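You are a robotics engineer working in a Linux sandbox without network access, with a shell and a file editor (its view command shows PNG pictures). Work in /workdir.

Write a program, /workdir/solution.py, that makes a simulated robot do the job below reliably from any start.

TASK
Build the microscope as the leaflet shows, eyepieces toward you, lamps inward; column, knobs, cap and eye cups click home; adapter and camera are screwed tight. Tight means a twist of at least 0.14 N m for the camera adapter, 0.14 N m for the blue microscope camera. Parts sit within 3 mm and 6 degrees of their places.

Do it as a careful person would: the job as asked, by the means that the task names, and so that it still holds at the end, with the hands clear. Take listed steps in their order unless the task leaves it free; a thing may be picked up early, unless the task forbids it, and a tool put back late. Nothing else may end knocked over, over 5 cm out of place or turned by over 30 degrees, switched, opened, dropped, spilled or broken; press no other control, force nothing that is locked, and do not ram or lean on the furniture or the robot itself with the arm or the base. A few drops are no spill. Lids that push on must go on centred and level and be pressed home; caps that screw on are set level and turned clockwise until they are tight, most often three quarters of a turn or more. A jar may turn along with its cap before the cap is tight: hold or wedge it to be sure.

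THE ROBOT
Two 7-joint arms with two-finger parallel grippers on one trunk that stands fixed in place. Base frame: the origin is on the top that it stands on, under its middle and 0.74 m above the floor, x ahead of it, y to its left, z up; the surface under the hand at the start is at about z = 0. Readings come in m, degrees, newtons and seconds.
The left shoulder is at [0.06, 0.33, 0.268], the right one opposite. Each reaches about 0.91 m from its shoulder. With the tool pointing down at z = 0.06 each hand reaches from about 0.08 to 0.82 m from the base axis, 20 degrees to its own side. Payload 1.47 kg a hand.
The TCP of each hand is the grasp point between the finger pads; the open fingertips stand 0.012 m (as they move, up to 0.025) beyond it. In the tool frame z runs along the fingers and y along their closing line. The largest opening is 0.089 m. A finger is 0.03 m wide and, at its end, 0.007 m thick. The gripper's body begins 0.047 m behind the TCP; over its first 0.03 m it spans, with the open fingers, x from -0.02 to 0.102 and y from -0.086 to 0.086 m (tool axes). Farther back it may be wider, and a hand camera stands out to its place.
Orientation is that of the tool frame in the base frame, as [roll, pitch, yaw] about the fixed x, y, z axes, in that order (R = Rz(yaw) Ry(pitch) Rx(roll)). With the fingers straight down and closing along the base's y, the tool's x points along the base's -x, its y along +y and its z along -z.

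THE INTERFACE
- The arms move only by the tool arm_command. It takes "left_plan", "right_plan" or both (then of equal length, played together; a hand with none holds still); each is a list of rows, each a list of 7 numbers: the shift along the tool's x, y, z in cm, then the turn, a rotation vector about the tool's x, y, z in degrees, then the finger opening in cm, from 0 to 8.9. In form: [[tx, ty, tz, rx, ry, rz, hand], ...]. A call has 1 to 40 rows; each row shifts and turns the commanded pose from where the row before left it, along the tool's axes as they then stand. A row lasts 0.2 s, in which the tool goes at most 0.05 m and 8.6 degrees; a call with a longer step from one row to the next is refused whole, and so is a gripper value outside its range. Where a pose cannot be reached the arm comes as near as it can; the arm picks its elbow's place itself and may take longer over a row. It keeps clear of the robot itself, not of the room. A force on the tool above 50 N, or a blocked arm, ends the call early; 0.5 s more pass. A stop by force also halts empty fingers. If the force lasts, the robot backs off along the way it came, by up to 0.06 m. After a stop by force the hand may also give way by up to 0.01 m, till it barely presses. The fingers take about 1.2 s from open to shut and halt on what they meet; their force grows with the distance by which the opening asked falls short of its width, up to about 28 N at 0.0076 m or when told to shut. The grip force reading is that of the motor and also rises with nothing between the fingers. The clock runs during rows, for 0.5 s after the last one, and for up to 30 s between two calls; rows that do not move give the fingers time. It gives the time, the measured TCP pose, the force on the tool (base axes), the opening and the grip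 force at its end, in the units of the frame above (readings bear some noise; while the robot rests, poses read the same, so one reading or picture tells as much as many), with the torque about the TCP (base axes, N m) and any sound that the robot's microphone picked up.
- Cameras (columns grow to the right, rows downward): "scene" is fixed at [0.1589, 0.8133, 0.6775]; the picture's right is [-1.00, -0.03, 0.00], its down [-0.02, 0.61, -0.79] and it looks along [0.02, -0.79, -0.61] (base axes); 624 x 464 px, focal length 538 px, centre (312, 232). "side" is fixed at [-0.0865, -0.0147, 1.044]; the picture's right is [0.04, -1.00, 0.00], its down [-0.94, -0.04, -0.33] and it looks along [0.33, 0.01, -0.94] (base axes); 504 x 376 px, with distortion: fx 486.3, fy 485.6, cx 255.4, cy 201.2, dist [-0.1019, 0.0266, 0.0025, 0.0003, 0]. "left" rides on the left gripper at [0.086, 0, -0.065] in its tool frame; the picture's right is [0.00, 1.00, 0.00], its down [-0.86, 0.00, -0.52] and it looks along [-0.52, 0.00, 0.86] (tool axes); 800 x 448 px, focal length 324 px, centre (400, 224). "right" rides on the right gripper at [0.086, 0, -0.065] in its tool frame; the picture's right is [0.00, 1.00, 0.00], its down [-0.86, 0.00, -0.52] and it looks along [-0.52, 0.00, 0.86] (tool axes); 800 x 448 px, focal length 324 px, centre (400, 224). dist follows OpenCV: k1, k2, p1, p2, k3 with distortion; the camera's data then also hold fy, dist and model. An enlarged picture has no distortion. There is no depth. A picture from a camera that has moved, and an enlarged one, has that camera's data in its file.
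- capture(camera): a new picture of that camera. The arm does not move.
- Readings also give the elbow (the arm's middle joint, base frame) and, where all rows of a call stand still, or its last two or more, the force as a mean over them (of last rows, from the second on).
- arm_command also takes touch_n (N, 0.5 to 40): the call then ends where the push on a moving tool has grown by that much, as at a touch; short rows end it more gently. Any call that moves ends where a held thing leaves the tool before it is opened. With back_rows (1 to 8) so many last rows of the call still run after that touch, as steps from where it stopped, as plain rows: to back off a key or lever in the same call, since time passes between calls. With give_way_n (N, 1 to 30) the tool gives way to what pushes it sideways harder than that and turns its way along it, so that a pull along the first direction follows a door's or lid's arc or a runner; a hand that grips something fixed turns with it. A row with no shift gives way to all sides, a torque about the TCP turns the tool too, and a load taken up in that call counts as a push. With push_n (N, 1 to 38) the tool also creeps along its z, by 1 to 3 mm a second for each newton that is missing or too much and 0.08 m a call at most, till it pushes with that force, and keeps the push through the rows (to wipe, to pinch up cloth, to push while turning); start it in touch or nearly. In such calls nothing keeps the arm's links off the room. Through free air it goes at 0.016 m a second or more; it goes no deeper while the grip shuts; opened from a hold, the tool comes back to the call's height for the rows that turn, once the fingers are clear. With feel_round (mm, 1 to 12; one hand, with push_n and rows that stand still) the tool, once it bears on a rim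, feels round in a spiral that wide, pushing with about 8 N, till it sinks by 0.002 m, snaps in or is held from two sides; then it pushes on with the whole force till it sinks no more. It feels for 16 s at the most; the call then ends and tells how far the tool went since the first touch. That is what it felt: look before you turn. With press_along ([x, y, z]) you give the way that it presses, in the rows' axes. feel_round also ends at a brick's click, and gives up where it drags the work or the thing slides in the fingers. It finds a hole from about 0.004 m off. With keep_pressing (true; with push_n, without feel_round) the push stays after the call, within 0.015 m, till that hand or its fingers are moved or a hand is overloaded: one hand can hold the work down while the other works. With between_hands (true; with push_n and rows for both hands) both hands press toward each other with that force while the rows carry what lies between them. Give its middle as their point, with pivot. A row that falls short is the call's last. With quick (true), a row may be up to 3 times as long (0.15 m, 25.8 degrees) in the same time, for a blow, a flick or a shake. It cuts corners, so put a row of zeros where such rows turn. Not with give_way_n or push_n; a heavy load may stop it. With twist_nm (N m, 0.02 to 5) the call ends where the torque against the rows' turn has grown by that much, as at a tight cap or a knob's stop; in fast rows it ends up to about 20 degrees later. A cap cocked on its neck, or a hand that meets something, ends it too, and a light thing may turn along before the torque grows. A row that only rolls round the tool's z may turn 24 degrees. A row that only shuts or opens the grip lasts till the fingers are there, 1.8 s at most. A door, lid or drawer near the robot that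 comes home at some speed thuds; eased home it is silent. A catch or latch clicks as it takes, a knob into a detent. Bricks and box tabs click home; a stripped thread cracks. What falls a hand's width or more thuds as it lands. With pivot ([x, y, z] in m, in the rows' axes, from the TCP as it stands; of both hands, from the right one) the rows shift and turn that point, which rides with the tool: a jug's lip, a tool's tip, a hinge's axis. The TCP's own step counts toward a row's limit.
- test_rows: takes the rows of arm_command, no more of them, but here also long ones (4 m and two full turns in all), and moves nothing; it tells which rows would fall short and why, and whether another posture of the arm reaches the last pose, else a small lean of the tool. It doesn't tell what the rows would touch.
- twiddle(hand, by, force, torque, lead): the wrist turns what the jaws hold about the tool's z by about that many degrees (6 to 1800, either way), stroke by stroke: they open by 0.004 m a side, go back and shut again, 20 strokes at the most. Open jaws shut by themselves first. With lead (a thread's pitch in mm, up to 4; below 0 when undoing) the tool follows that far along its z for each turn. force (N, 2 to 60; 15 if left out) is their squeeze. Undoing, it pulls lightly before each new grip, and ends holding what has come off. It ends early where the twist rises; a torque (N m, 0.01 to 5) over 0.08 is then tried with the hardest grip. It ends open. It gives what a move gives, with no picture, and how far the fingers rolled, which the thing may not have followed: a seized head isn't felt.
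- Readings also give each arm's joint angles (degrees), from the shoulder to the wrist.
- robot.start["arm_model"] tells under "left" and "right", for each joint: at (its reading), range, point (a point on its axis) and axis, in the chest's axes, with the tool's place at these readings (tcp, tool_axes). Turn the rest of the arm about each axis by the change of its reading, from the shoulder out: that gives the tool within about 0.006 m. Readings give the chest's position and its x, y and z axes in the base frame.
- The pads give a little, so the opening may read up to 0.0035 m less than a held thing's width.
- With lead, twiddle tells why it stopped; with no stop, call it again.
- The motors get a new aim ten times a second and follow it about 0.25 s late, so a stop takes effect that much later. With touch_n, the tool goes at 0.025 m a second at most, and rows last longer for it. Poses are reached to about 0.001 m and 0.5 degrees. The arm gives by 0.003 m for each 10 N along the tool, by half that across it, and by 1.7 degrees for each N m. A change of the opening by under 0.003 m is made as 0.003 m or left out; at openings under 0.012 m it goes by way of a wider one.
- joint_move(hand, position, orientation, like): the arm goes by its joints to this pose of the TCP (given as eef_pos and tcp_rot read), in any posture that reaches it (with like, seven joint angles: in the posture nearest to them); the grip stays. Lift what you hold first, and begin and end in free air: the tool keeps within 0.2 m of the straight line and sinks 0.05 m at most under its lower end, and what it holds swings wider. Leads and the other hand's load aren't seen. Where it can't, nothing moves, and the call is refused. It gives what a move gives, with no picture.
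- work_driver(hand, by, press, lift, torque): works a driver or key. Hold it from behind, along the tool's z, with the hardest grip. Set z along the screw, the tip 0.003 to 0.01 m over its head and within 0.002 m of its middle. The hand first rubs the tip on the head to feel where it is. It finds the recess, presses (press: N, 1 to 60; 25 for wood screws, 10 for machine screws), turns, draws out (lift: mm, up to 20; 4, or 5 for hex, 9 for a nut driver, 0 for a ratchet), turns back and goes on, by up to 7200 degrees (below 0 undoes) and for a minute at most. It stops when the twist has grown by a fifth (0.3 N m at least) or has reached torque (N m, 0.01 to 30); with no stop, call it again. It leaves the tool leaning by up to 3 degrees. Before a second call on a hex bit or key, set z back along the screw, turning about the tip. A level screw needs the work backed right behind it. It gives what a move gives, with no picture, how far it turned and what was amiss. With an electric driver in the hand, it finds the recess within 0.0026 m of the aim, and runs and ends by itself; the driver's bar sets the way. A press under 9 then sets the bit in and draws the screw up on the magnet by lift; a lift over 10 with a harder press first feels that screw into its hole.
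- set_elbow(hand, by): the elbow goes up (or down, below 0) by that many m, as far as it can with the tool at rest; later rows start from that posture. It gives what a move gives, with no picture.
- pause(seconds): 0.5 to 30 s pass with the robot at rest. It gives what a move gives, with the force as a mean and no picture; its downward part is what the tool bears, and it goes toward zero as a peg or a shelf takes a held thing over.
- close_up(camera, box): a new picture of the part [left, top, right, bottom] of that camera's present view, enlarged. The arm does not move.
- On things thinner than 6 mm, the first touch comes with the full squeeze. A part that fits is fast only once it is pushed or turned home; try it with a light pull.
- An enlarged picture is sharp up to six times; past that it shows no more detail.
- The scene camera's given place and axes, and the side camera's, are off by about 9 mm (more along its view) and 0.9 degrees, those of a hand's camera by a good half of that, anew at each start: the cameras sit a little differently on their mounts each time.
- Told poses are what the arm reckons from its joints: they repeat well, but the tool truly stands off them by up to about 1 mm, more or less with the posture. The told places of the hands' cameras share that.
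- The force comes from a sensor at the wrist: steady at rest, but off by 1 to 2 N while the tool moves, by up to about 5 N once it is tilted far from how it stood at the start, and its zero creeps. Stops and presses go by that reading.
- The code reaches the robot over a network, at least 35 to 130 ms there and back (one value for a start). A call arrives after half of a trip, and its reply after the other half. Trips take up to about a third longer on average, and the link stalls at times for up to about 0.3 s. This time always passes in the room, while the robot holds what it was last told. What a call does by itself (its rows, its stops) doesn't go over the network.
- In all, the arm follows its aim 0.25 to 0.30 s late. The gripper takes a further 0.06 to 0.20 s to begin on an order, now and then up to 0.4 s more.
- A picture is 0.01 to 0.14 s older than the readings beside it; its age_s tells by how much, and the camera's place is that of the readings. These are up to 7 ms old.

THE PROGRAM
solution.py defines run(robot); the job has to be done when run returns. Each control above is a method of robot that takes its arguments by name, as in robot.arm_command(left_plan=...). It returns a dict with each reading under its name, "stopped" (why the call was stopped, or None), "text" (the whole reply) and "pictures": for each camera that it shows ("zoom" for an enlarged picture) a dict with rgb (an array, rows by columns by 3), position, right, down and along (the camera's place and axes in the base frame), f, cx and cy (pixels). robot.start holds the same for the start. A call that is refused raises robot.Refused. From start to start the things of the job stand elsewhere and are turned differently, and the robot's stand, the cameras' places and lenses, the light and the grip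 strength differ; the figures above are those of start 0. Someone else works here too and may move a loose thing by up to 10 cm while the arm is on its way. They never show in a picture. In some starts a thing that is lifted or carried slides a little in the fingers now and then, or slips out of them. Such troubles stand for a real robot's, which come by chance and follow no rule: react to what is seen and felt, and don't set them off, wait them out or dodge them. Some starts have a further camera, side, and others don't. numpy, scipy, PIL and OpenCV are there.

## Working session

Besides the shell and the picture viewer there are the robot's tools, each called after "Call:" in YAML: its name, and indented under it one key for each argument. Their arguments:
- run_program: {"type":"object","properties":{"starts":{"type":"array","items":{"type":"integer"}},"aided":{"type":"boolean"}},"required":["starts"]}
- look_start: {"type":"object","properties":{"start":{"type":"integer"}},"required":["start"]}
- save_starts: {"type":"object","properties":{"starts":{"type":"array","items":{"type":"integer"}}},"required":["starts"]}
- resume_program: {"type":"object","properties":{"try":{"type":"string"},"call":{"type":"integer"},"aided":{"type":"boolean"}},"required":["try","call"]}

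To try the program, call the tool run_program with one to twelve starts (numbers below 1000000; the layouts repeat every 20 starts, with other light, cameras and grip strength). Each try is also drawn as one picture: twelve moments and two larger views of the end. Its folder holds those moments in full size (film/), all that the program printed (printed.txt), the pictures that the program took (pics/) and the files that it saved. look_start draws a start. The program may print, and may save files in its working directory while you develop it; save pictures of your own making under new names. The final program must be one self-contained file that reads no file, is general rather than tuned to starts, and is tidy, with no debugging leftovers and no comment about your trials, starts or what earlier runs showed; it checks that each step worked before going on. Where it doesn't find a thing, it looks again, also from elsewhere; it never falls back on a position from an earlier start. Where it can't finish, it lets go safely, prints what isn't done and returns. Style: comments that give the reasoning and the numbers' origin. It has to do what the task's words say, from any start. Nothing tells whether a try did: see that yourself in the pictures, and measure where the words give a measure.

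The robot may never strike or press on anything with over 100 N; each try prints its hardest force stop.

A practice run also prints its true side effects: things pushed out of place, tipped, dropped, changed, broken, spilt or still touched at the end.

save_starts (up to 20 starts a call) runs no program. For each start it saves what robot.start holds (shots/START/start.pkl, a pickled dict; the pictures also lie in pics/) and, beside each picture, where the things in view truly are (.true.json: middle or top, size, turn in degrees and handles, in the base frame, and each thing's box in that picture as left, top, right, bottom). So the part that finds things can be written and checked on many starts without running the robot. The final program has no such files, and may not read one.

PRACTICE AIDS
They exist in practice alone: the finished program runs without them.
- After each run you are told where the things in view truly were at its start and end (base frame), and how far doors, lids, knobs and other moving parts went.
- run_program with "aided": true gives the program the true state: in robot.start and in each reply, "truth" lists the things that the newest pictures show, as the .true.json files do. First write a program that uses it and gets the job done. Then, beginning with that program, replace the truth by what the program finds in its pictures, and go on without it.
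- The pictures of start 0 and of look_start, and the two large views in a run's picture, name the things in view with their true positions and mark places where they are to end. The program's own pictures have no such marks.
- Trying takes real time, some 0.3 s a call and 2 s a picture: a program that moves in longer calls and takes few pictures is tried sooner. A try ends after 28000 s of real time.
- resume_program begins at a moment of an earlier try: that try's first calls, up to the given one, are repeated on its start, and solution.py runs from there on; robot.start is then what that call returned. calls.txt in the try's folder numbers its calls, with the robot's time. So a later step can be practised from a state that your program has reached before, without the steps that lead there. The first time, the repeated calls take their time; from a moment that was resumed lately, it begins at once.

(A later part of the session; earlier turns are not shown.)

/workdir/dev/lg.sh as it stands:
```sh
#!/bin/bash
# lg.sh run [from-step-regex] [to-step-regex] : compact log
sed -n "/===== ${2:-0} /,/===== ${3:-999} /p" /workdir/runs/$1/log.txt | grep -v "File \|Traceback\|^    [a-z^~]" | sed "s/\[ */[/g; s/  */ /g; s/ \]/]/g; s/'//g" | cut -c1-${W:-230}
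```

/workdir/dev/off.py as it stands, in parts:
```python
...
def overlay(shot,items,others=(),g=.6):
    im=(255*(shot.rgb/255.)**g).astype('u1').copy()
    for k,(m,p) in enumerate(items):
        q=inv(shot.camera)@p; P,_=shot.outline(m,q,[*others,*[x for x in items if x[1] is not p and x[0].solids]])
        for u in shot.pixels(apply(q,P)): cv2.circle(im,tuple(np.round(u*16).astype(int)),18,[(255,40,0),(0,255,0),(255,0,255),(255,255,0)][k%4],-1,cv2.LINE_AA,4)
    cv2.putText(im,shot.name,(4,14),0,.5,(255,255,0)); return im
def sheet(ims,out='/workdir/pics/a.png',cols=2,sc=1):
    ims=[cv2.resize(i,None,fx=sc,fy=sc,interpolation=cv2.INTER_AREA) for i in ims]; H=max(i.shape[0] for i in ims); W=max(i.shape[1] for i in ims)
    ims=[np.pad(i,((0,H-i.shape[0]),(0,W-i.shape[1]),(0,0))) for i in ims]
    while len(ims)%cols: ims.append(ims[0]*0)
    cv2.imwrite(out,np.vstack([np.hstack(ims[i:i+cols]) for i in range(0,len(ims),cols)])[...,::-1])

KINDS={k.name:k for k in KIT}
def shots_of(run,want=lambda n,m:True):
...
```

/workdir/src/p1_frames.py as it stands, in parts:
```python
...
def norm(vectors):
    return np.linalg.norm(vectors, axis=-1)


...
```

```bash
cd /workdir; dev/lg.sh 019_start2; echo; dev/lg.sh 019_start3; echo; dev/lg.sh 019_start1 1 | grep -v " [lr] [0-9]* t"
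```

```text
43 ===== 0 stage plate real 174
43 CHOSE left lean 18 w 58 yaw -30 turn 0 3.7s
44 l 1 t105 p [288.9 89.5 243.2] y60 F [0. 0.1 -0.1] M [-0.01, 0.01, 0.01] w72.2 
45 l swing t108 p [201.1 252.9 95.3] y-30 F [-0.1 0.1 0.] M [-0.01, -0.06, 0.03] w72.2 q [29 -38 0 171 0 65 -1] 
46 SEE stage plate [46] True met [0.94] moved [-0.7 -0.4 0.9 -0. -0. -0.] at [203. 250.7 2. -0. -0. -0.]
47 l 17 {touch_n: 6} t112 p [200.2 252.5 33.3] y-30 F [0.1 -0.4 1.3] M [0.02, -0.06, 0.02] w72.2 [TOUCH]
49 l 5 t113 p [199.9 252.7 95.2] y-30 F [-0.1 -0.1 0.1] M [0.01, -0.05, 0.01] w72.2 
50 l swing t118 p [243.1 141.6 277.6] y90 F [-0.1 -0.1 0.1] M [0.02, -0.09, 0.03] w72.2 q [61 -20 -1 128 -15 99 152] 
52 l swing t119 p [228.8 211.6 277.5] y90 F [0. -0.2 0.4] M [0.02, -0.08, 0.03] w72.2 q [57 -34 0 139 -17 101 147] 
54 l swing t120 p [243. 282.1 277.2] y90 F [-0.3 -0.4 0.1] M [0.05, -0.12, 0.03] w72.2 q [41 -44 3 146 -21 99 133] 
55 FIND stage plate [array([220.1, 290.4, 1.5, -0. , 0. , 0.])] [(0.89, 0.75), (0.25, 0.28), (0.14, 0.39)]
55 CHOSE right lean 0 w 58 yaw -30 turn 30 1.3s
56 l swing t125 p [299.1 620.8 348.] y50 F [-0.1 -0.1 0.1] M [0.0, -0.02, 0.01] w72.2 q [-49 -20 -1 116 0 83 0] 
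57 r 1 t126 p [429.4 -360.6 400.6] y-0 F [0. 0.3 0.1] M [-0.05, 0.0, 0.01] w72.2 
58 r swing t129 p [324.3 -35.3 401.3] y-15 F [0.1 0.2 0.] M [-0.02, 0.02, 0.01] w72.2 q [38 -12 12 101 -3 93 64] 
59 REFUSED joint_move was refused: it found no way there; nothing moved
60 r swing t131 p [270.9 127.2 402.2] y-22 F [-0.2 0.1 0.1] M [0.01, -0.01, 0.01] w72.2 q [54 10 16 76 -8 96 91] 
61 REFUSED joint_move was refused: it found no way there; nothing moved
62 r 5 t133 p [271.5 127.4 481.7] y-22 F [0. 0.1 -0.1] M [0.0, 0.0, 0.01] w72.2 
63 REFUSED joint_move was refused: it found no way there; nothing moved
64 REFUSED joint_move was refused: it found no way there; nothing moved
65 r swing t136 p [219.4 289.8 215.8] y-30 F [-0.1 0.5 0.] M [-0.06, -0.01, 0.0] w72.2 q [65 37 17 68 -11 76 111] 
66 r 7 t136 p [219.9 289.9 196.2] y-30 F [0. 0.2 -0.1] M [-0.03, 0.01, 0.01] w72.2 [right OOR: row 1 (row 1: the arm would meet the other arm; short by 0.005 m and 0.0 degrees)]
 D.step=seat.name; save(J,i); log(=====,i,seat.name,real %.0f%(time.time()-t0)); J.do(seat)
 ~~~~^^^^^^
<run_path>.Failure: the right hand fell 101 mm short (None)


43 ===== 0 stage plate real 175
43 CHOSE left lean 18 w 58 yaw -60 turn 0 4.6s
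44 l 1 t106 p [292.8 90.1 247.1] y60 F [-0.1 -0.3 -0.1] M [0.05, -0.03, 0.01] w71.6 
45 l swing t109 p [202.1 265.6 99.7] y-60 F [0.3 -0.6 -0.8] M [0.12, 0.06, 0.01] w71.6 q [51 -44 -18 172 -20 69 -10] 
46 SEE stage plate [46] True met [0.99] moved [-0.3 -0.1 0.5 0. -0. -0.] at [203.5 263.2 4.1 0. -0. 0.2]
47 l 17 {touch_n: 6} t113 p [202.2 266. 30.7] y-60 F [0.1 -0.8 -0.7] M [0.14, 0.02, 0.0] w71.6 
48 SEE stage plate [48] True met [0.92] moved [-0.8 0.9 0.1 -0. -0. -0.] at [202.7 264.2 4.2 -0. -0. 0.2]
48 SEE stage plate [46, 48] True met [0.96] moved [0.5 -1. 0.3 0. 0. 0.] at [203.2 263.1 4.4 0. -0. 0.2]
49 l 3 t115 p [201.4 266. 30.6] y-60 F [0.4 -1.1 -0.5] M [0.17, 0.06, 0.0] w71.6 
50 l 3 t116 p [202.4 266. 31.2] y-60 F [-0.2 -0.7 -0.2] M [0.12, -0.01, -0.01] w71.6 
51 l 1 t118 p [202.4 265.9 31.6] y-60 F [0. -0.8 -0.2] M [0.13, 0.02, -0.01] w57.5 
52 l 4 {touch_n: 25} t120 p [202.5 265.8 39.5] y-60 F [0.1 -0.5 -1.2] M [0.09, 0.03, 0.0] w57.5 
53 l 4 t121 p [202.5 266.3 79.3] y-60 F [0. -0.7 -1.2] M [0.12, 0.02, -0.01] w57.5 
54 l swing t124 p [260.2 93.6 143.4] y-60 F [0.1 -0.6 -1.4] M [0.12, 0.03, 0.0] w57.5 q [51 -10 1 140 -3 67 -7] 
55 SEE base [55] True met [0.89] moved [-0.3 0.2 0.9 0. -0. 0.1] at [261. 90.6 24. 0. -0. 0.]
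56 l 17 {touch_n: 6} t129 p [260.1 93.4 72.6] y-60 F [0.4 -0.7 -1.] M [0.11, 0.06, 0.01] w57.5 
57 SEE base [55, 57] True met [0.92] moved [-0.1 -0.1 0. 0. -0. 0.2] at [260.9 90.5 24. 0. -0.1 0.2]
57 HOLD 57 [0.99, 1.0, 1.0, 0.37] moved [-0.6 -0. 0.3 0. 0.8 -0.]
58 l 9 {touch_n: 5} t131 p [259.7 91.8 59.3] y-60 F [0.2 -0.4 -1.2] M [0.08, 0.04, 0.01] w57.5 
59 l 3 {touch_n: 5} t132 p [259.8 92.9 58.] y-60 F [0.2 -0.8 -1.1] M [0.14, 0.04, -0.01] w57.5 
59 out 7.2 off [0.1 0.4 7.2]
60 l 15 {touch_n: 5} t135 p [259.8 93. 53.4] y-60 F [0.2 -0.5 -0.4] M [0.12, 0.03, 0.01] w57.5 [TOUCH]
60 out 2.6 off [0.1 0.5 2.6]
61 l 3 {push_n: 8, feel_round: 4} t142 p [258.8 91.9 53.6] y-60 F [0.6 -0.5 -0.5] M [0.15, 0.09, -0.01] w57.5 q [50 3 2 145 -4 51 -6] [the left tool went since the first touch: [-0.0008, -0.001, 0.0002], stopped in row 3 (left han
61 out 2.8 off [-0.9 -0.6 2.8]
62 l 10 {touch_n: 8} t144 p [258.8 92. 53.5] y-60 F [0.4 -0.2 -0.2] M [0.09, 0.08, -0.01] w57.5 [TOUCH]
62 out 2.7 off [-0.9 -0.5 2.7]
63 l 3 {push_n: 8, feel_round: 4} t150 p [259.6 93.4 53.5] y-60 F [-0.4 -0.8 -0.2] M [0.1, 0.02, -0.01] w57.1 q [49 2 2 145 -4 51 -6] [the left tool went since the first touch: [0.0007, 0.0013, 0.0001], stopped in row 3 (left hand
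63 out 2.7 off [-0.1 0.7 2.7]
64 l 10 {touch_n: 10} t151 p [259.7 93.2 53.5] y-60 F [-0.5 -0.6 -0.2] M [0.14, -0.04, -0.01] w57.1 [TOUCH]
64 out 2.7 off [0. 0.5 2.7]
65 l 3 {push_n: 8, feel_round: 4} t158 p [258.4 92.4 53.4] y-60 F [0.4 -0.5 -0.6] M [0.11, 0.06, -0.01] w57.1 q [49 2 3 145 -4 51 -5] [the left tool went since the first touch: [-0.0013, -0.0007, 0.0001], stopped in row 3 (left ha
 D.step=seat.name; save(J,i); log(=====,i,seat.name,real %.0f%(time.time()-t0)); J.do(seat)
 ~~~~^^^^^^
<run_path>.Failure: it sticks 3 mm short of home


64 ===== 1 right clip real 251
64 CHOSE left lean 24 w 13 yaw 31 turn 0 7.9s
66 l swing t166 p [223.2 394.9 236.6] y31 F [0. -0.4 0.7] M [0.08, -0.03, -0.02] w27.2 q [-25 -39 -1 148 2 95 6] 
68 SEE stage clip [68] True met [0.96] moved [0.7 -0.4 -0. 0. -0.1 -0.5] at [215.5 390.2 6.3 0. -0.1 0.4]
69 l 17 {touch_n: 6} t172 p [224.2 395.6 45.4] y30 F [-0.1 -0.4 0.6] M [0.08, -0.03, -0.03] w27.2 
70 SEE stage clip [70] True met [0.86] moved [-1.4 -1.6 -0.3 -0.1 -0.5 -1.9] at [214.1 388.6 6. -0.1 -0.7 -1.6]
70 SEE stage clip [68, 70] True met [0.95] moved [2. 1.8 0.8 -0.1 0. 2.] at [216.2 390.4 6.8 -0.1 -0.6 0.4]
74 l 6 {touch_n: 25} t178 p [223.8 395.6 63.] y30 F [0.2 -0.5 0.4] M [0.08, 0.01, -0.04] w12.8 
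76 l swing t183 p [308.3 55.2 164.2] y-5 F [-0.1 -0.3 0.5] M [0.03, -0.07, -0.03] w12.8 q [35 1 5 126 14 74 28] 
77 SEE base [77] True met [0.93] moved [-0.1 -0. -0.3 0. 0. 0.1] at [260.1 90.3 23.9 -0. -0.1 0.1]
78 l 18 {touch_n: 6} t187 p [306.6 56.2 91.3] y-5 F [-0.1 -0.5 0.7] M [0.06, -0.06, -0.04] w12.8 
79 SEE base [77, 79] True met [0.88] moved [-0.1 -0.1 -0.1 -0. -0. -0.] at [260. 90.2 23.7 -0. -0.1 0.1]
79 HOLD 79 [0.79, 0.92, 0.44, 0.34] moved [-2.9 0. 2. -0. 0.5 0.]
80 l 9 {touch_n: 5} t190 p [311.5 55.2 79.2] y-5 F [-0.1 -0.5 0.8] M [0.05, -0.06, -0.05] w12.8 
81 l 3 {touch_n: 5} t191 p [310.3 54.8 78.2] y-4 F [-0.2 -0.6 0.6] M [0.07, -0.08, -0.05] w12.8 
81 out 12.5 off [-0.1 -0.8 12.5]
82 l 20 {touch_n: 5} t193 p [309.9 54.9 72.9] y-4 F [-0.3 -0.4 1.3] M [0.09, -0.02, -0.05] w12.8 [TOUCH]
82 out 7.3 off [-0.6 -0.9 7.3]
83 l 3 {push_n: 8, feel_round: 4} t201 p [310.2 55.8 65.7] y-7 F [-0.6 -0.6 1.3] M [0.03, -0.03, -0.03] w12.8 q [38 12 2 130 16 59 23] [the left tool went since the first touch: [0.0005, 0.0011, 0.0], stopped in row 3 (left hand):
83 out 0.2 off [-1.1 -0.5 0.2]
84 l 8 {touch_n: 8} t202 p [310.2 55.8 65.7] y-7 F [-0.5 -0.6 1.3] M [0.06, -0.04, -0.04] w12.8 [TOUCH]
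84 out 0.2 off [-1.1 -0.5 0.2]
87 SEE stage clip [87] True met [0.99] moved [0.6 0.2 -0.8 0.2 -0.3 -0.5] at [297.5 56.3 24.2 -1. -0.1 -36.7]
87 ===== 2 left clip real 304
87 CHOSE left lean 24 w 13 yaw 0 turn 0 3.1s
89 l swing t211 p [224.4 335.6 115.6] y1 F [0. -0.4 0.3] M [0.06, -0.02, -0.04] w27.6 q [-1 -32 0 164 0 72 -1] 
90 SEE stage clip [90] True met [0.91] moved [0.2 -0.4 0.1 -0. -0. -0.5] at [215.3 335.3 6.1 -0. -0. -0.1]
91 l 16 {touch_n: 6} t215 p [224.8 335.3 45.5] y-0 F [-0.1 -0.5 0.5] M [0.08, -0.05, -0.04] w27.6 
92 SEE stage clip [92] True met [0.94] moved [-0.5 -0.4 0.2 -0.2 0.3 -0.] at [214.8 335. 6.3 -0.2 0.3 -0.1]
92 SEE stage clip [90, 92] True met [0.93] moved [1. 0. 0.3 -0.2 -0.3 -0.5] at [215.8 335. 6.6 -0.4 -0. -0.6]
96 l 6 {touch_n: 25} t220 p [225.6 336. 62.4] y-1 F [-0.2 -0.4 0.1] M [0.05, -0.05, -0.03] w12.8 
98 l swing t224 p [305.7 129.4 163.3] y35 F [-0.2 -0.2 0.2] M [0.04, -0.04, 0.0] w12.8 q [26 -16 0 145 23 65 48] 
99 SEE base [99] True met [0.9] moved [0.8 -0.3 0.4 -0. 0. -0.1] at [260.7 89.9 24.1 -0. -0.1 0.1]
100 l 17 {touch_n: 6} t228 p [306. 130.1 92.5] y35 F [-0.1 -0.2 0.4] M [0.06, -0.04, 0.0] w12.8 
101 SEE base [99, 101] True met [0.86] moved [-0.1 -0.1 -0. 0.1 -0. -0.] at [260.6 89.9 24. 0.1 -0.1 0.]
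101 HOLD 101 [0.82, 0.92, 0.31, 0.36] moved [0.2 -0.4 0.3 0.2 0.2 -0.1]
102 l 9 {touch_n: 5} t231 p [306.9 128.6 78.3] y35 F [-0.1 -0.1 0.4] M [0.05, -0.02, -0.01] w12.8 
103 l 3 {touch_n: 5} t232 p [306.9 128.6 78.3] y35 F [-0.1 -0.2 0.4] M [0.05, -0.03, -0.01] w12.8 
103 out 12.6 off [0.3 -0.5 12.6]
104 l 20 {touch_n: 5} t236 p [306.3 129. 66.1] y35 F [-0.2 -0.1 0.9] M [0.07, -0.05, -0.01] w12.8 [TOUCH]
104 out 0.4 off [-0. 0.2 0.4]
107 SEE stage clip [107] True met [0.64] moved [-0.1 0.1 -0.4 -0.2 -0.4 -0.8] at [298.4 124.1 25.1 0. -0.7 34.3]
107 ===== 3 column real 340
107 CHOSE left lean 0 w 30 yaw 1 turn 0 0.3s
109 l swing t242 p [371.2 403.4 274.7] y1 F [-0.3 -0.4 0.5] M [0.07, -0.03, 0.0] w43.6 q [-13 -31 0 138 0 73 -13] 
111 SEE column [111] True met [0.98] moved [0.2 -1. 0.9 0. -0.2 -0.5] at [370.6 402.2 4.2 0. -0.2 0.]
112 l 17 {touch_n: 6} t248 p [369.7 402.4 165.] y0 F [-0.1 -0.2 0.6] M [0.03, -0.01, -0.01] w43.6 
113 SEE column [113] True met [0.83] moved [0.3 -0. -0.1 -0.1 -0.3 -0.] at [371. 402.2 4. -0. -0.5 -0.]
113 SEE column [111, 113] True met [0.9] moved [-0.3 0. 0.2 0. 0.3 0.1] at [370.6 402.2 4.2 -0. -0.2 0.1]
116 l 10 {touch_n: 25} t253 p [370.2 402. 196.8] y-0 F [0. -0.1 -2.4] M [0.02, 0.01, -0.01] w30.0 
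118 l swing t257 p [374.2 89.9 301.] y0 F [-0.2 -0.3 -2.4] M [0.04, -0.02, 0.0] w30.0 q [36 -16 1 122 0 75 37] 
119 SEE base [119] True met [0.99] moved [0.1 0.3 -1.2 -0. 0. 0.1] at [260.8 90.1 22.8 0.1 -0.1 0.1]
120 l 18 {touch_n: 6} t262 p [372.9 89.6 227.9] y0 F [-0.2 -0.3 -2.1] M [0.05, -0.01, -0.01] w30.0 
121 SEE base [119, 121] True met [0.75] moved [-0.1 -0. -0.5 -0. 0. 0.1] at [260.6 89.9 22.4 0.1 -0.1 0.2]
121 HOLD 121 [0.8, 0.79, 0.78, 0.6] moved [-0.2 0.1 -0.2 0.2 0. -0.]
122 l 10 {touch_n: 5} t265 p [373.6 90.3 213.7] y0 F [-0.1 -0.3 -1.9] M [0.05, -0.01, -0.01] w30.0 
122 out 30.2 off [0.2 0.5 30.2]
123 l 26 {touch_n: 5} t270 p [373.5 90.2 186.4] y0 F [-0.2 -0.9 -1.4] M [-0.01, 0.0, 0.0] w30.0 [TOUCH]
123 out 2.9 off [-0.3 0. 2.9]
124 l 18 {touch_n: 12} t273 p [373.9 90.2 186.4] y0 F [0.2 -1. -1.6] M [-0.09, -0.07, -0.03] w30.0 [TOUCH]
125 l 26 {touch_n: 20} t279 p [373.6 89.9 184.6] y-0 F [-2.6 0. -2.9] M [-0.04, -0.12, -0.02] w30.0 [heard: snap, TOUCH]
128 SEE column [128] True met [0.91] moved [0.1 -0.1 -0.2 -0.2 -0.2 0.3] at [374.2 90.2 23.5 -0. -0.4 0.2]
128 ===== 4 spacer real 387
128 CHOSE right lean 32 w 44 yaw -164 turn 0 0.3s
129 l swing t284 p [299.6 619.8 349.8] y50 F [-0.1 -0.4 0.7] M [0.05, -0.01, 0.0] w41.6 q [-49 -20 -1 117 0 83 0] 
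131 REFUSED joint_move was refused: it found no way there; nothing moved
132 r swing t289 p [343.9 -62.7 480.3] y87 F [0.2 0.1 0.3] M [0.03, 0.04, -0.02] w57.6 q [46 -9 12 88 -24 106 -38] 
133 REFUSED joint_move was refused: it found no way there; nothing moved
134 REFUSED joint_move was refused: it found no way there; nothing moved
135 REFUSED joint_move was refused: it found no way there; nothing moved
137 REFUSED joint_move was refused: it found no way there; nothing moved
 D.step=seat.name; save(J,i); log(=====,i,seat.name,real %.0f%(time.time()-t0)); J.do(seat)
 ~~~~^^^^^^
<run_path>.Failure: no free way for the right hand
```

```bash
cd /workdir; cat > dev/v.py <<'E'
"""v.py run n1 n2 ... : overlay of the fits on these shots"""
exec(open('/workdir/dev/off.py').read())
a=sys.argv[1:]; ims=[]; raw='raw' in a; crop='crop' in a
for x in a:
    if x in('raw','crop'): continue
    if not x.isdigit(): run=x; continue
    for s in shots_of(run,lambda n,m:n==int(x)):
        fits=dict(s.m['fits']); im=overlay(s,[] if raw else [(KINDS[k].model,p) for k,p in fits.items()],[(KINDS[k].model,p) for k,p in s.m['things'] if not(k in fits and norm(p[:3,3]-fits[k][:3,3])<15)]); ims.append(im[:,130:670] if crop else im)
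sheet(ims,cols=3 if crop else 2)
E
python3 dev/v.py 019_start1 70 79 92 101 107 019_start0 99
```

```text
(no output)
```

View /workdir/pics/a.png

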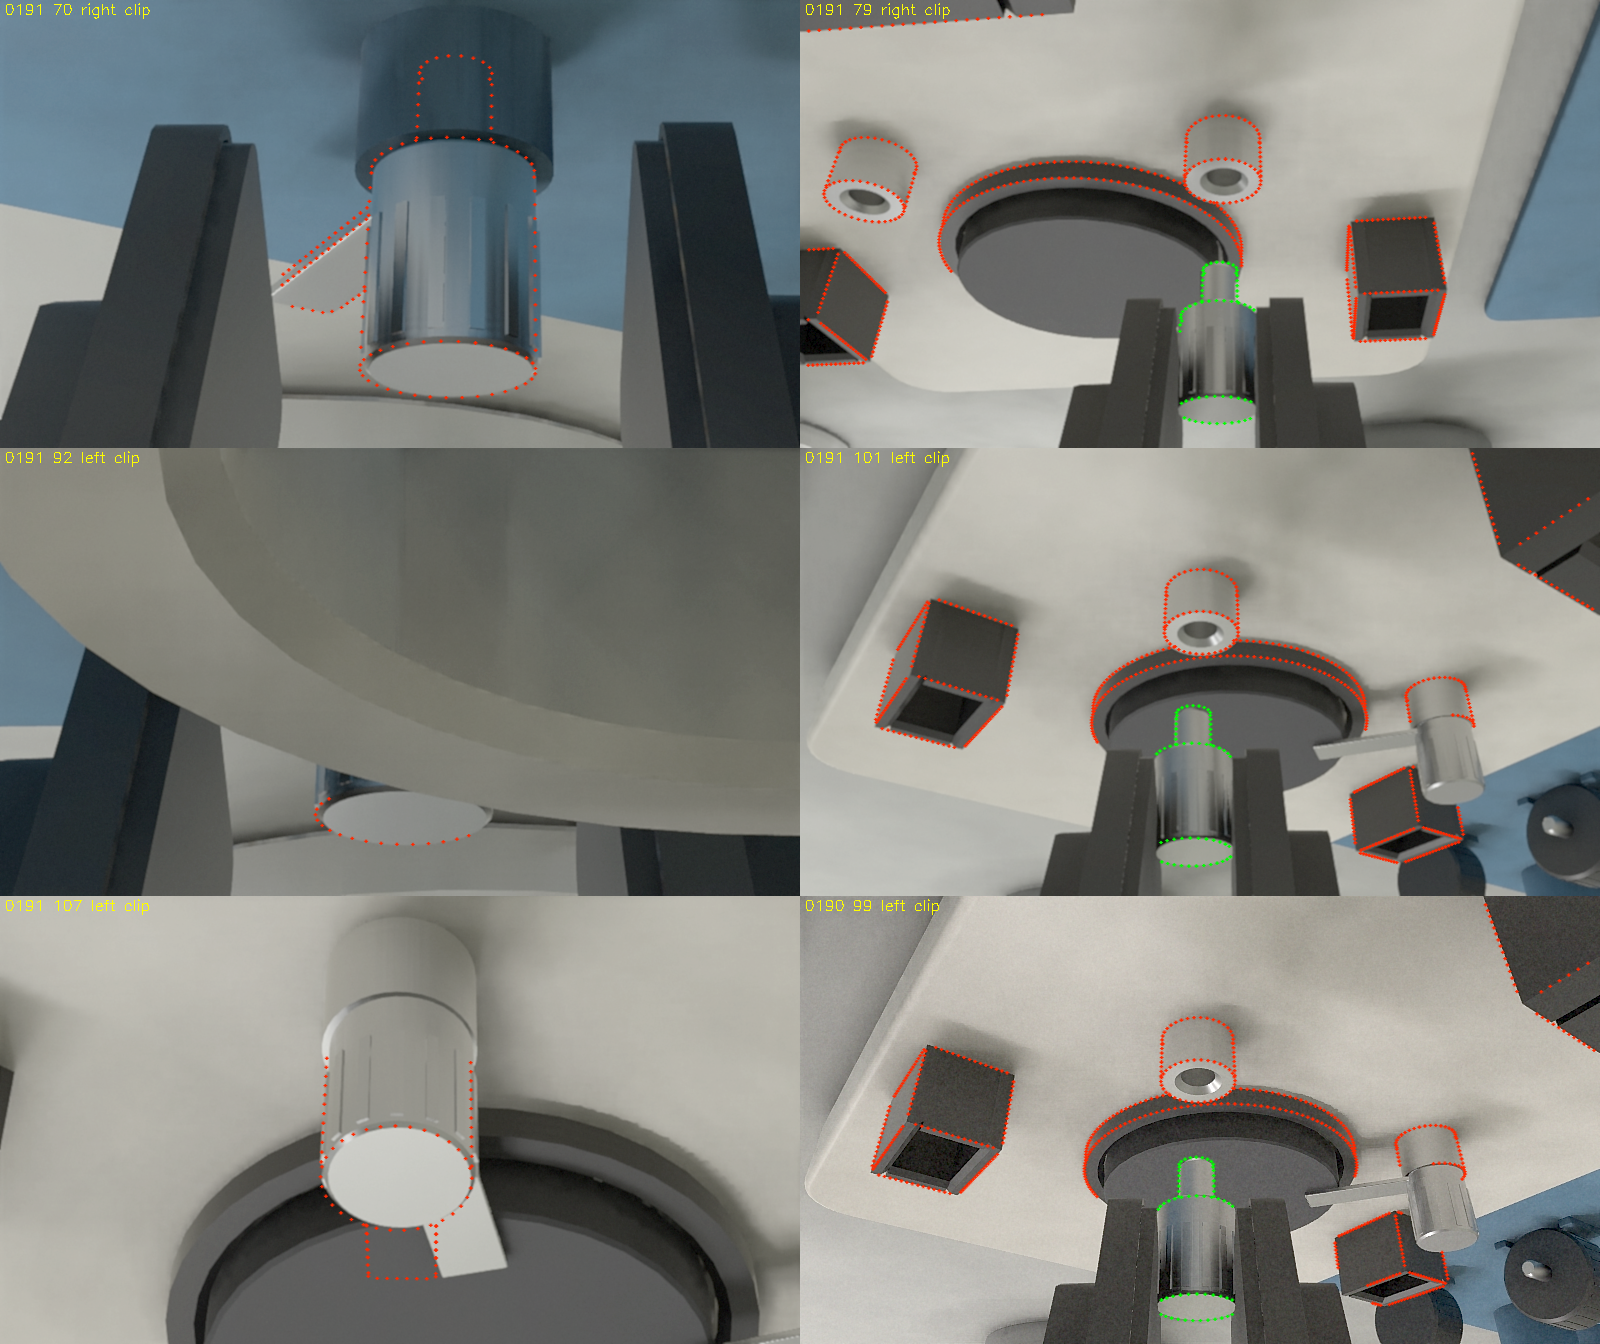

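```bash
cd /workdir; wc -l src/*.py dev/w.py; cat src/p1*.py src/p2*.py src/p3*.py
```

```text
   70 src/p1_frames.py
  220 src/p2_shapes.py
  112 src/p3_kit.py
  222 src/p4_arm.py
  133 src/p5_vision.py
  124 src/p6_search.py
  207 src/p7_bench.py
  296 src/p8_job.py
  106 dev/w.py
 1490 total
import functools
import itertools
import re

import cv2
import numpy as np
from scipy.spatial.transform import Rotation

# ----------------------------------------------------------------------------------------
# Frames. Lengths are in mm and angles in degrees throughout; a pose is a 4 x 4 matrix.
# ----------------------------------------------------------------------------------------


def shift(x=0.0, y=0.0, z=0.0):
    pose = np.eye(4)
    pose[:3, 3] = x, y, z
    return pose


def turn(x=0.0, y=0.0, z=0.0):
    """The turn by this rotation vector."""
    pose = np.eye(4)
    pose[:3, :3] = cv2.Rodrigues(np.radians([x, y, z]))[0]
    return pose


def twist(six):
    """A shift followed by a turn, from their six numbers."""
    pose = turn(*six[3:])
    pose[:3, 3] = six[:3]
    return pose


def untwist(pose):
    return np.r_[pose[:3, 3], Rotation.from_matrix(pose[:3, :3]).as_rotvec(degrees=True)]


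def inv(pose):
    return np.linalg.inv(pose)


def apply(pose, points):
    return np.asarray(points, float) @ pose[:3, :3].T + pose[:3, 3]


def norm(vectors):
    return np.linalg.norm(vectors, axis=-1)


def heading(pose):
    return np.degrees(np.arctan2(pose[1, 0], pose[0, 0]))


def lean(pose):
    """How far the pose's z stands from the vertical."""
    return np.degrees(np.arccos(np.clip(pose[2, 2], -1, 1)))


def wrap(angle, period=360.0):
    return (angle + period / 2) % period - period / 2


def facing_down(yaw=0.0):
    """The tool with its fingers straight down and its camera on the side that yaw points to."""
    return turn(z=yaw) @ turn(x=180)


class Failure(Exception):
    """A step didn't work. The message says what was seen or felt."""


# ----------------------------------------------------------------------------------------
# Shapes. One description of each thing serves to find it in pictures, to tell what it
# hides, and to keep the hand clear of it.
# ----------------------------------------------------------------------------------------

DARK, PALE, BLUE, GOLD, SHINY = range(5)   # a shiny thing has no colour of its own


def line(start, end, spacing):
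    """Points along a line, short of its corners, each with the line's direction."""
    start, way = np.array(start, float), np.subtract(end, start)
    count = int(norm(way) / spacing) + 2
    share = 0.06 + 0.88 * (np.arange(count) + 0.5) / count
    return np.hstack([start + share[:, None] * way, np.tile(way / norm(way), (count, 1))])


def circle(radius, z, spacing):
    angle = np.linspace(0, 2 * np.pi, int(2 * np.pi * radius / spacing) + 6, endpoint=False)
    cos, sin, zero = np.cos(angle), np.sin(angle), np.zeros(len(angle))
    return np.c_[radius * cos, radius * sin, zero + z, -sin, cos, zero]


class Shape:
    """A piece of a thing, placed at `at` in the thing's frame. Without a tone it's only an
    obstacle; with `edges` off it has edges too round or too buried to measure by."""
    solid, chamfer = True, 0.0

    def __init__(self, tone=None, at=np.eye(4), edges=True):
        self.tone, self.at, self.back = tone, at, inv(at)
        self.edges = edges and tone is not None


class Box(Shape):
    def __init__(self, x, y, z, *tone, corner=0.0, **options):
        """Each size is (from, to), or one number for a width about zero. Its upright edges may be rounded."""
        super().__init__(*tone, **options)
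        self.corner = corner
        self.low, self.high = np.array([(-s / 2, s / 2) if np.isscalar(s) else s for s in (x, y, z)], float).T
        self.middle = (self.low + self.high) / 2

    def outline(self, eye, spacing):
        lines = []
        for axis in range(2 if self.corner else 3):
            cut = self.corner * np.eye(3)[axis]
            for sides in ((0, 0, 0), (0, 0, 1), (0, 1, 0), (0, 1, 1)):
                start = np.where(np.roll(sides, axis), self.high, self.low)
                end = np.where(np.arange(3) == axis, self.high, start)
                lines.append(line(start + cut, end - cut, spacing))
        return np.vstack(lines)

    def skin(self, spacing):
        ticks = [np.linspace(a, b, int((b - a) / spacing) + 2) for a, b in zip(self.low, self.high)]
        grid = np.stack(np.meshgrid(*ticks), -1).reshape(-1, 3)
        return grid[((grid == self.low) | (grid == self.high)).any(1)]

    def crosses(self, eye, rays, inset):
        rays = np.where(np.abs(rays) < 1e-9, 1e-9, rays)
        a, b = (self.low + inset - eye) / rays, (self.high - inset - eye) / rays
        enter, leave = np.minimum(a, b).max(1), np.maximum(a, b).min(1)
        return (enter < leave) & (enter < 1) & (leave > 0)

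    def distance(self, points):
        beyond = np.maximum(self.low - points, points - self.high)
        return norm(np.maximum(beyond, 0)) + np.minimum(beyond.max(1), 0)


class Round(Shape):
    def __init__(self, radius, z, *tone, bore=0.0, **options):
        """A cylinder about z, or a cone where radius is a pair. A bore is a hole in its top."""
        super().__init__(*tone, **options)
        self.radii, self.z = np.broadcast_to(np.array(radius, float), 2), np.array(z, float)
        self.bore, self.middle = bore, np.array([0, 0, np.mean(z)])

    def radius(self, z):
        return self.radii[0] + (self.radii[1] - self.radii[0]) * (z - self.z[0]) / (self.z[1] - self.z[0])

    def outline(self, eye, spacing):
        lines = [circle(r, z, spacing) for r, z in zip(self.radii, self.z)]
        graze = self.radius(eye[2]) / max(norm(eye[:2]), 1e-9)
        if abs(graze) < 1:   # the two lines along which the view grazes the wall
            for angle in np.arctan2(eye[1], eye[0]) + np.array([1, -1]) * np.arccos(graze):
                ends = np.c_[self.radii * np.cos(angle), self.radii * np.sin(angle), self.z]
                lines.append(line(*ends, spacing))
        return np.vstack(lines)

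    def skin(self, spacing):
        rings = [(self.radius(z), z) for z in np.linspace(*self.z, int(np.ptp(self.z) / spacing) + 2)]
        rings += [(r, z) for edge, z in zip(self.radii, self.z)
                  for r in np.arange(self.bore + spacing / 2, edge, spacing)]
        return np.vstack([circle(r, z, spacing)[:, :3] for r, z in rings])

    def crosses(self, eye, rays, inset):
        rays = np.where(np.abs(rays) < 1e-9, 1e-9, rays)
        a, b = (self.z[0] + inset - eye[2]) / rays[:, 2], (self.z[1] - inset - eye[2]) / rays[:, 2]
        enter, leave = np.clip(np.minimum(a, b), 0, 1), np.clip(np.maximum(a, b), 0, 1)
        nearest = np.clip(-(rays[:, :2] @ eye[:2]) / (rays[:, :2] ** 2).sum(1), enter, leave)
        points = eye + np.stack([enter, nearest, leave])[..., None] * rays
        return (enter < leave) & (norm(points[..., :2]) < self.radius(points[..., 2]) - inset).any(0)

    def distance(self, points):
        z = points[:, 2]
        beyond = np.c_[norm(points[:, :2]) - self.radius(np.clip(z, *self.z)),
                       np.maximum(self.z[0] - z, z - self.z[1])]
        return norm(np.maximum(beyond, 0)) + np.minimum(beyond.max(1), 0)


class Rim(Shape):
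    """An edge on a face, such as a hole's mouth: round (a radius) or square (two widths).
    Of a chamfered mouth it's the lower edge that stands out."""
    solid = False

    def __init__(self, size, z, chamfer=0.0, at=np.eye(4)):
        super().__init__(SHINY, at)
        self.size, self.z, self.chamfer = size, z, chamfer

    def outline(self, eye, spacing):
        if np.isscalar(self.size):
            return circle(self.size, self.z, spacing)
        corners = np.c_[np.array([(1, 1), (-1, 1), (-1, -1), (1, -1)]) * self.size / 2, np.full(4, self.z)]
        return np.vstack([line(corners[i - 1], corners[i], spacing) for i in range(4)])


class Stroke(Shape):
    """A single straight edge."""
    solid = False

    def __init__(self, start, end):
        super().__init__(SHINY)
        self.ends = start, end

    def outline(self, eye, spacing):
        return line(*self.ends, spacing)


class Model:
    """Shapes that belong together. All points are given in the model's own frame."""

    def __init__(self, *shapes):
        self.shapes = shapes
        self.solids = [shape for shape in shapes if shape.solid]
        if self.solids:
            skin = self.skin(8)
            self.middle = (skin.min(0) + skin.max(0)) / 2
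            self.radius = norm(skin - self.middle).max()

    def skin(self, spacing):
        """Points all over it, and one inside each of its shapes."""
        return np.vstack([apply(shape.at, [*shape.skin(spacing), shape.middle]) for shape in self.solids])

    def hides(self, eye, points, inset=0.25):
        """Which points it hides. The inset keeps its own edges in view; below zero it widens."""
        hidden = np.zeros(len(points), bool)
        for shape in self.solids:
            hidden |= shape.crosses(apply(shape.back, eye), (points - eye) @ shape.at[:3, :3], inset)
        return hidden

    def outline(self, eye, spacing):
        """The edges seen from eye: points, and their directions."""
        edges = []
        for shape in self.shapes:
            if shape.edges:
                points, ways = np.hsplit(shape.outline(apply(shape.back, eye), spacing), 2)
                edges.append([apply(shape.at, points), apply(shape.at, points - (0, 0, shape.chamfer)),
                              ways @ shape.at[:3, :3].T])
        on_face, points, ways = map(np.vstack, zip(*edges))
        seen = ~self.hides(eye, on_face)
        return points[seen], ways[seen]

    def distance(self, points):
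        return np.min([shape.distance(apply(shape.back, points)) for shape in self.solids], axis=0)


def clearance(points, bodies, least=20.0):
    """The least distance from these points to any of these (model, pose) pairs, up to `least`."""
    for model, pose in bodies:
        local = apply(inv(pose), points)
        near = local[norm(local - model.middle) < model.radius + least]
        if len(near):
            least = min(least, model.distance(near).min())
    return least


# ----------------------------------------------------------------------------------------
# The gripper, in the tool frame. Sizes are from the robot's data and from close-ups.
# ----------------------------------------------------------------------------------------

WIDE_OPEN = 88.9
PAD = 15.5   # half a finger's width
# The hand's camera as it is told: right along the tool's y, looking 31 degrees off its z.
MOUNT = shift(86.2, 0, -65) @ turn(y=-31.16) @ turn(z=90)


def tool_behind(picture):
    """The tool's pose, from where a hand camera's picture is told to have been taken."""
    camera = shift(*(1000 * np.array(picture["position"])))
    camera[:3, :3] = Rotation.from_matrix(np.c_[picture["right"], picture["down"], picture["along"]]).as_matrix()
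    return camera @ inv(MOUNT)


def fingertip(opening):
    """How far the tips stand beyond the TCP. Each finger swings on a link 55 mm long, which
    stands 35.5 mm outward and 42 mm forward when the hand is wide open."""
    return 10.4 + np.sqrt(55 ** 2 - (35.465 - (WIDE_OPEN - opening) / 2) ** 2) - 42.04


def fingers(opening):
    tip, pad = fingertip(opening), opening / 2
    return Model(*[Box(2 * PAD, (pad, pad + thick), (tip - back, tip - front), at=turn(z=side))
                   for side in (0, 180) for thick, front, back in ((7, 0, 17), (14, 17, 50))])


def palm(opening):
    """All of the hand that lies behind its fingers."""
    links = [Box(36, (max(opening / 2 - 5, 0), opening / 2 + 41), (-95, fingertip(opening) - 50), at=turn(z=side))
             for side in (0, 180)]
    return Model(*links,
                 Box(40, 110, (-77, -47)), Box(76, 110, (-200, -77)), Box((-56, -20), 44, (-125, -79)),
                 Box((66, 104), 44, (-95, -54)), Box((38, 80), 16, (-130, -80)))   # camera and its rod


# ----------------------------------------------------------------------------------------
# The kit. Sizes were measured from close-ups; how the parts go together is the leaflet's.
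# A part's frame has its origin under its axis, z up and x as the built microscope's,
# whose x runs from the stage to the column.
# ----------------------------------------------------------------------------------------

TRAY = 4.0   # the trays' thickness


class Grasp:
    """A way to take a part: the tool's pose in the part's frame, and the width between the pads."""

    def __init__(self, yaw, width, tips, pad_x, tilt):
        # A leaning finger is raised till its lower corner is where its tip would be.
        tips += PAD * abs(np.sin(np.radians(tilt)))
        self.tool = shift(z=tips) @ facing_down(yaw) @ shift(pad_x) @ turn(y=tilt) @ shift(z=-fingertip(width))
        self.width, self.lean = width, abs(tilt)


def grasps(yaws, width, tips, pad_x=0, leans=(0,)):
    """The fingertips go down to the height `tips`, and stand pad_x toward the camera's side."""
    return [Grasp(yaw, width, tips, pad_x, tilt) for yaw in yaws for tilt in leans]


class Kind:
    def __init__(self, name, shapes, grasps=(), repeat=360, stand=0.0, holder=(), sunk=0, way=(0, 0, 1)):
        self.name, self.model, self.grasps = name, Model(*shapes), grasps
        self.repeat = repeat                    # it is the same again after this turn; 0 if round
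        self.stand = TRAY + stand               # its origin's height as it's laid out
        self.holder = Model(*holder) if holder else None
        self.sunk = sunk                        # how deep it stands in its holder
        self.way = np.array(way, float)         # the way out of its seat

    def turns(self):
        return range(0, 360, self.repeat or 30)


ANY_WAY = range(0, 360, 30)
LEANS = (0, 16, -16, 24, -24)

BASE = Kind("base", [
    Box((-90, 140), 170, (-24, 0), PALE, edges=False),
    Round(34, (0, 4), edges=False), Rim(34, 4), Rim(34, 0), Rim(29.3, 0), Rim(29.3, 2.8),
    Box(36.6, 46.6, (0, 26), DARK, at=shift(113)),
    *[Box(24.5, 18.5, (0, 18), DARK, at=shift(-6, y)) for y in (68, -68)],
    *[Round(7, (0, 10), SHINY, at=shift(38, y)) for y in (34, -34)]], stand=20)

PLATE = Kind("stage plate", [Round(29, (0, 9.3), DARK)],
             grasps(ANY_WAY, 58, 4.5) + grasps(ANY_WAY, 58, 3.2, 9, (18, 25)) + grasps(ANY_WAY, 58, 3.2, -9, (-18, -25)),
             repeat=0)

CLIP = Kind("stage clip", [
    Round(3, (0, 9), SHINY), Round(6.5, (9, 24.8), SHINY), Box((-30, -5), 7, (9.6, 10.6), SHINY)],
    grasps(ANY_WAY, 13, 12.5, leans=LEANS), stand=2, holder=[Round(8, (-2, 9))], sunk=9)

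COLUMN = Kind("column", [Box(20, 30, (0, 176.4), SHINY), Rim((17.3, 27), 178)], grasps((0, 180), 30, 138),
              repeat=180, holder=[Box(34, 44, (0, 26))], sunk=26)

SPACER = Kind("height spacer", [Box(34, 44, (0, 42), DARK), Rim((20.3, 30.3), 42, 1.2)],
              grasps((0, 180), 44, 20, 15, [-26, -32]) + grasps((90, 270), 34, 20, 20, [-26, -32]), repeat=180)

ARM = Kind("focus arm", [
    Box(38, 54, (0, 44), PALE), Rim((20.3, 30.3), 44, 1.2), Box((-41, -19), 54, (0, 44), PALE, edges=False),
    Box((-83, -41), 30, (22, 42), PALE, edges=False),
    Round(32, (22, 42), PALE, bore=24, at=shift(-113)), Rim(24.1, 42, 1.5, shift(-113)),
    *[Rim(3.4, 0, at=shift(-30, y, 22) @ turn(x=90)) for y in (27, -27)]],
    grasps([180], 54, 22, 35))

CAP = Kind("column cap", [Box(27.7, 37.6, (0, 13.7), DARK, corner=1.5)],
           grasps((0, 180), 38, 2.5) + grasps((90, 270), 28, 2.5), repeat=180)

# A knob's origin is the middle of its inner face, and its pin points along -x.
KNOB = Kind("focus knob", [Round(16.7, (0, 17.8), DARK, at=turn(y=90)), Round(2.9, (-10, 0), SHINY, at=turn(y=90))],
            grasps([0], 34, -6, PAD + 1.5), stand=17, holder=[Box((-3, 21), 34, (-17, -11))], sunk=10, way=(1, 0, 0))

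# A lamp shines along -x.
LAMP_HEAD = shift(1.8, 0, 77.2) @ turn(y=55)
LAMP = Kind("spot lamp", [
    Box(12, 18, (0, 35.2), DARK), Round(3.8, (35.2, 68), DARK),
    Round(10, (-26, -6), DARK, at=LAMP_HEAD), Round((10, 6), (-6, 0), DARK, at=LAMP_HEAD)],
    grasps([0], 20, 52, -6), holder=[Box(20.5, 26.6, (0, 20))], sunk=20)

OBJECTIVE = Kind("objective lens", [Round(23.6, (0, 40), DARK), Round(29, (40, 52), DARK), Rim(20.2, 52, 1.5)],
                 grasps(ANY_WAY, 58, 42.5), repeat=0)

TUBES = [shift(-50.1, y, 91.7) @ turn(y=-35) for y in (31, -31)]   # their mouths
PORT = shift(21.8, 0, 84.2)
HEAD = Kind("microscope head", [
    Round(20, (0, 22), DARK), Box((-25.8, 40), 55.6, (23.8, 73), PALE, corner=9),
    Round(12.7, (-11.2, 0), DARK, at=PORT), Round(9, (0, 5), SHINY, at=PORT),
    *[shape for at in TUBES for shape in (Round(15.4, (-22, 0), DARK, at=at), Rim(11.8, 0, 1.5, at),
                                          Round(17, (-48, -22), PALE, at=at))]],
    grasps([0], 56, 40, 17), stand=2, holder=[Round(30, (-2, 22))], sunk=22)

ADAPTER = Kind("camera adapter", [Round(15, (0, 25.8), SHINY), Round(9, (25.8, 31.1), GOLD)],
               grasps(ANY_WAY, 30, 6), repeat=0)

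CAMERA = Kind("microscope camera", [Round(15.7, (0, 8.5), SHINY), Box(41.6, 41.6, (8.5, 41.7), BLUE, corner=6)],
              grasps((0, 90, 180, 270), 42, 16), repeat=90)

EYEPIECE = Kind("eyepiece", [
    Round(11.6, (0, 21), SHINY), Round(15, (21, 41.8), DARK), Round(12, (41.8, 48), DARK, bore=9),
    Rim(11, 49), Rim(9, 49)],
    grasps(ANY_WAY, 30, 24), repeat=0, stand=1, holder=[Round(17, (-1, 21))], sunk=22)

CUP = Kind("eye cup", [Round(16, (0, 6), DARK, bore=12.5), Round(18, (6, 18), DARK, bore=13), Rim(12.9, 18, 3.4)],
           grasps(ANY_WAY, 36, 3, leans=LEANS), repeat=0)

# In the order of the search: what is large or plain to tell comes first, and masks its place.
KIT = [BASE, ARM, HEAD, OBJECTIVE, PLATE, COLUMN, CAMERA, SPACER, CAP, ADAPTER,
       LAMP, LAMP, EYEPIECE, EYEPIECE, CUP, CUP, KNOB, KNOB, CLIP, CLIP]
```

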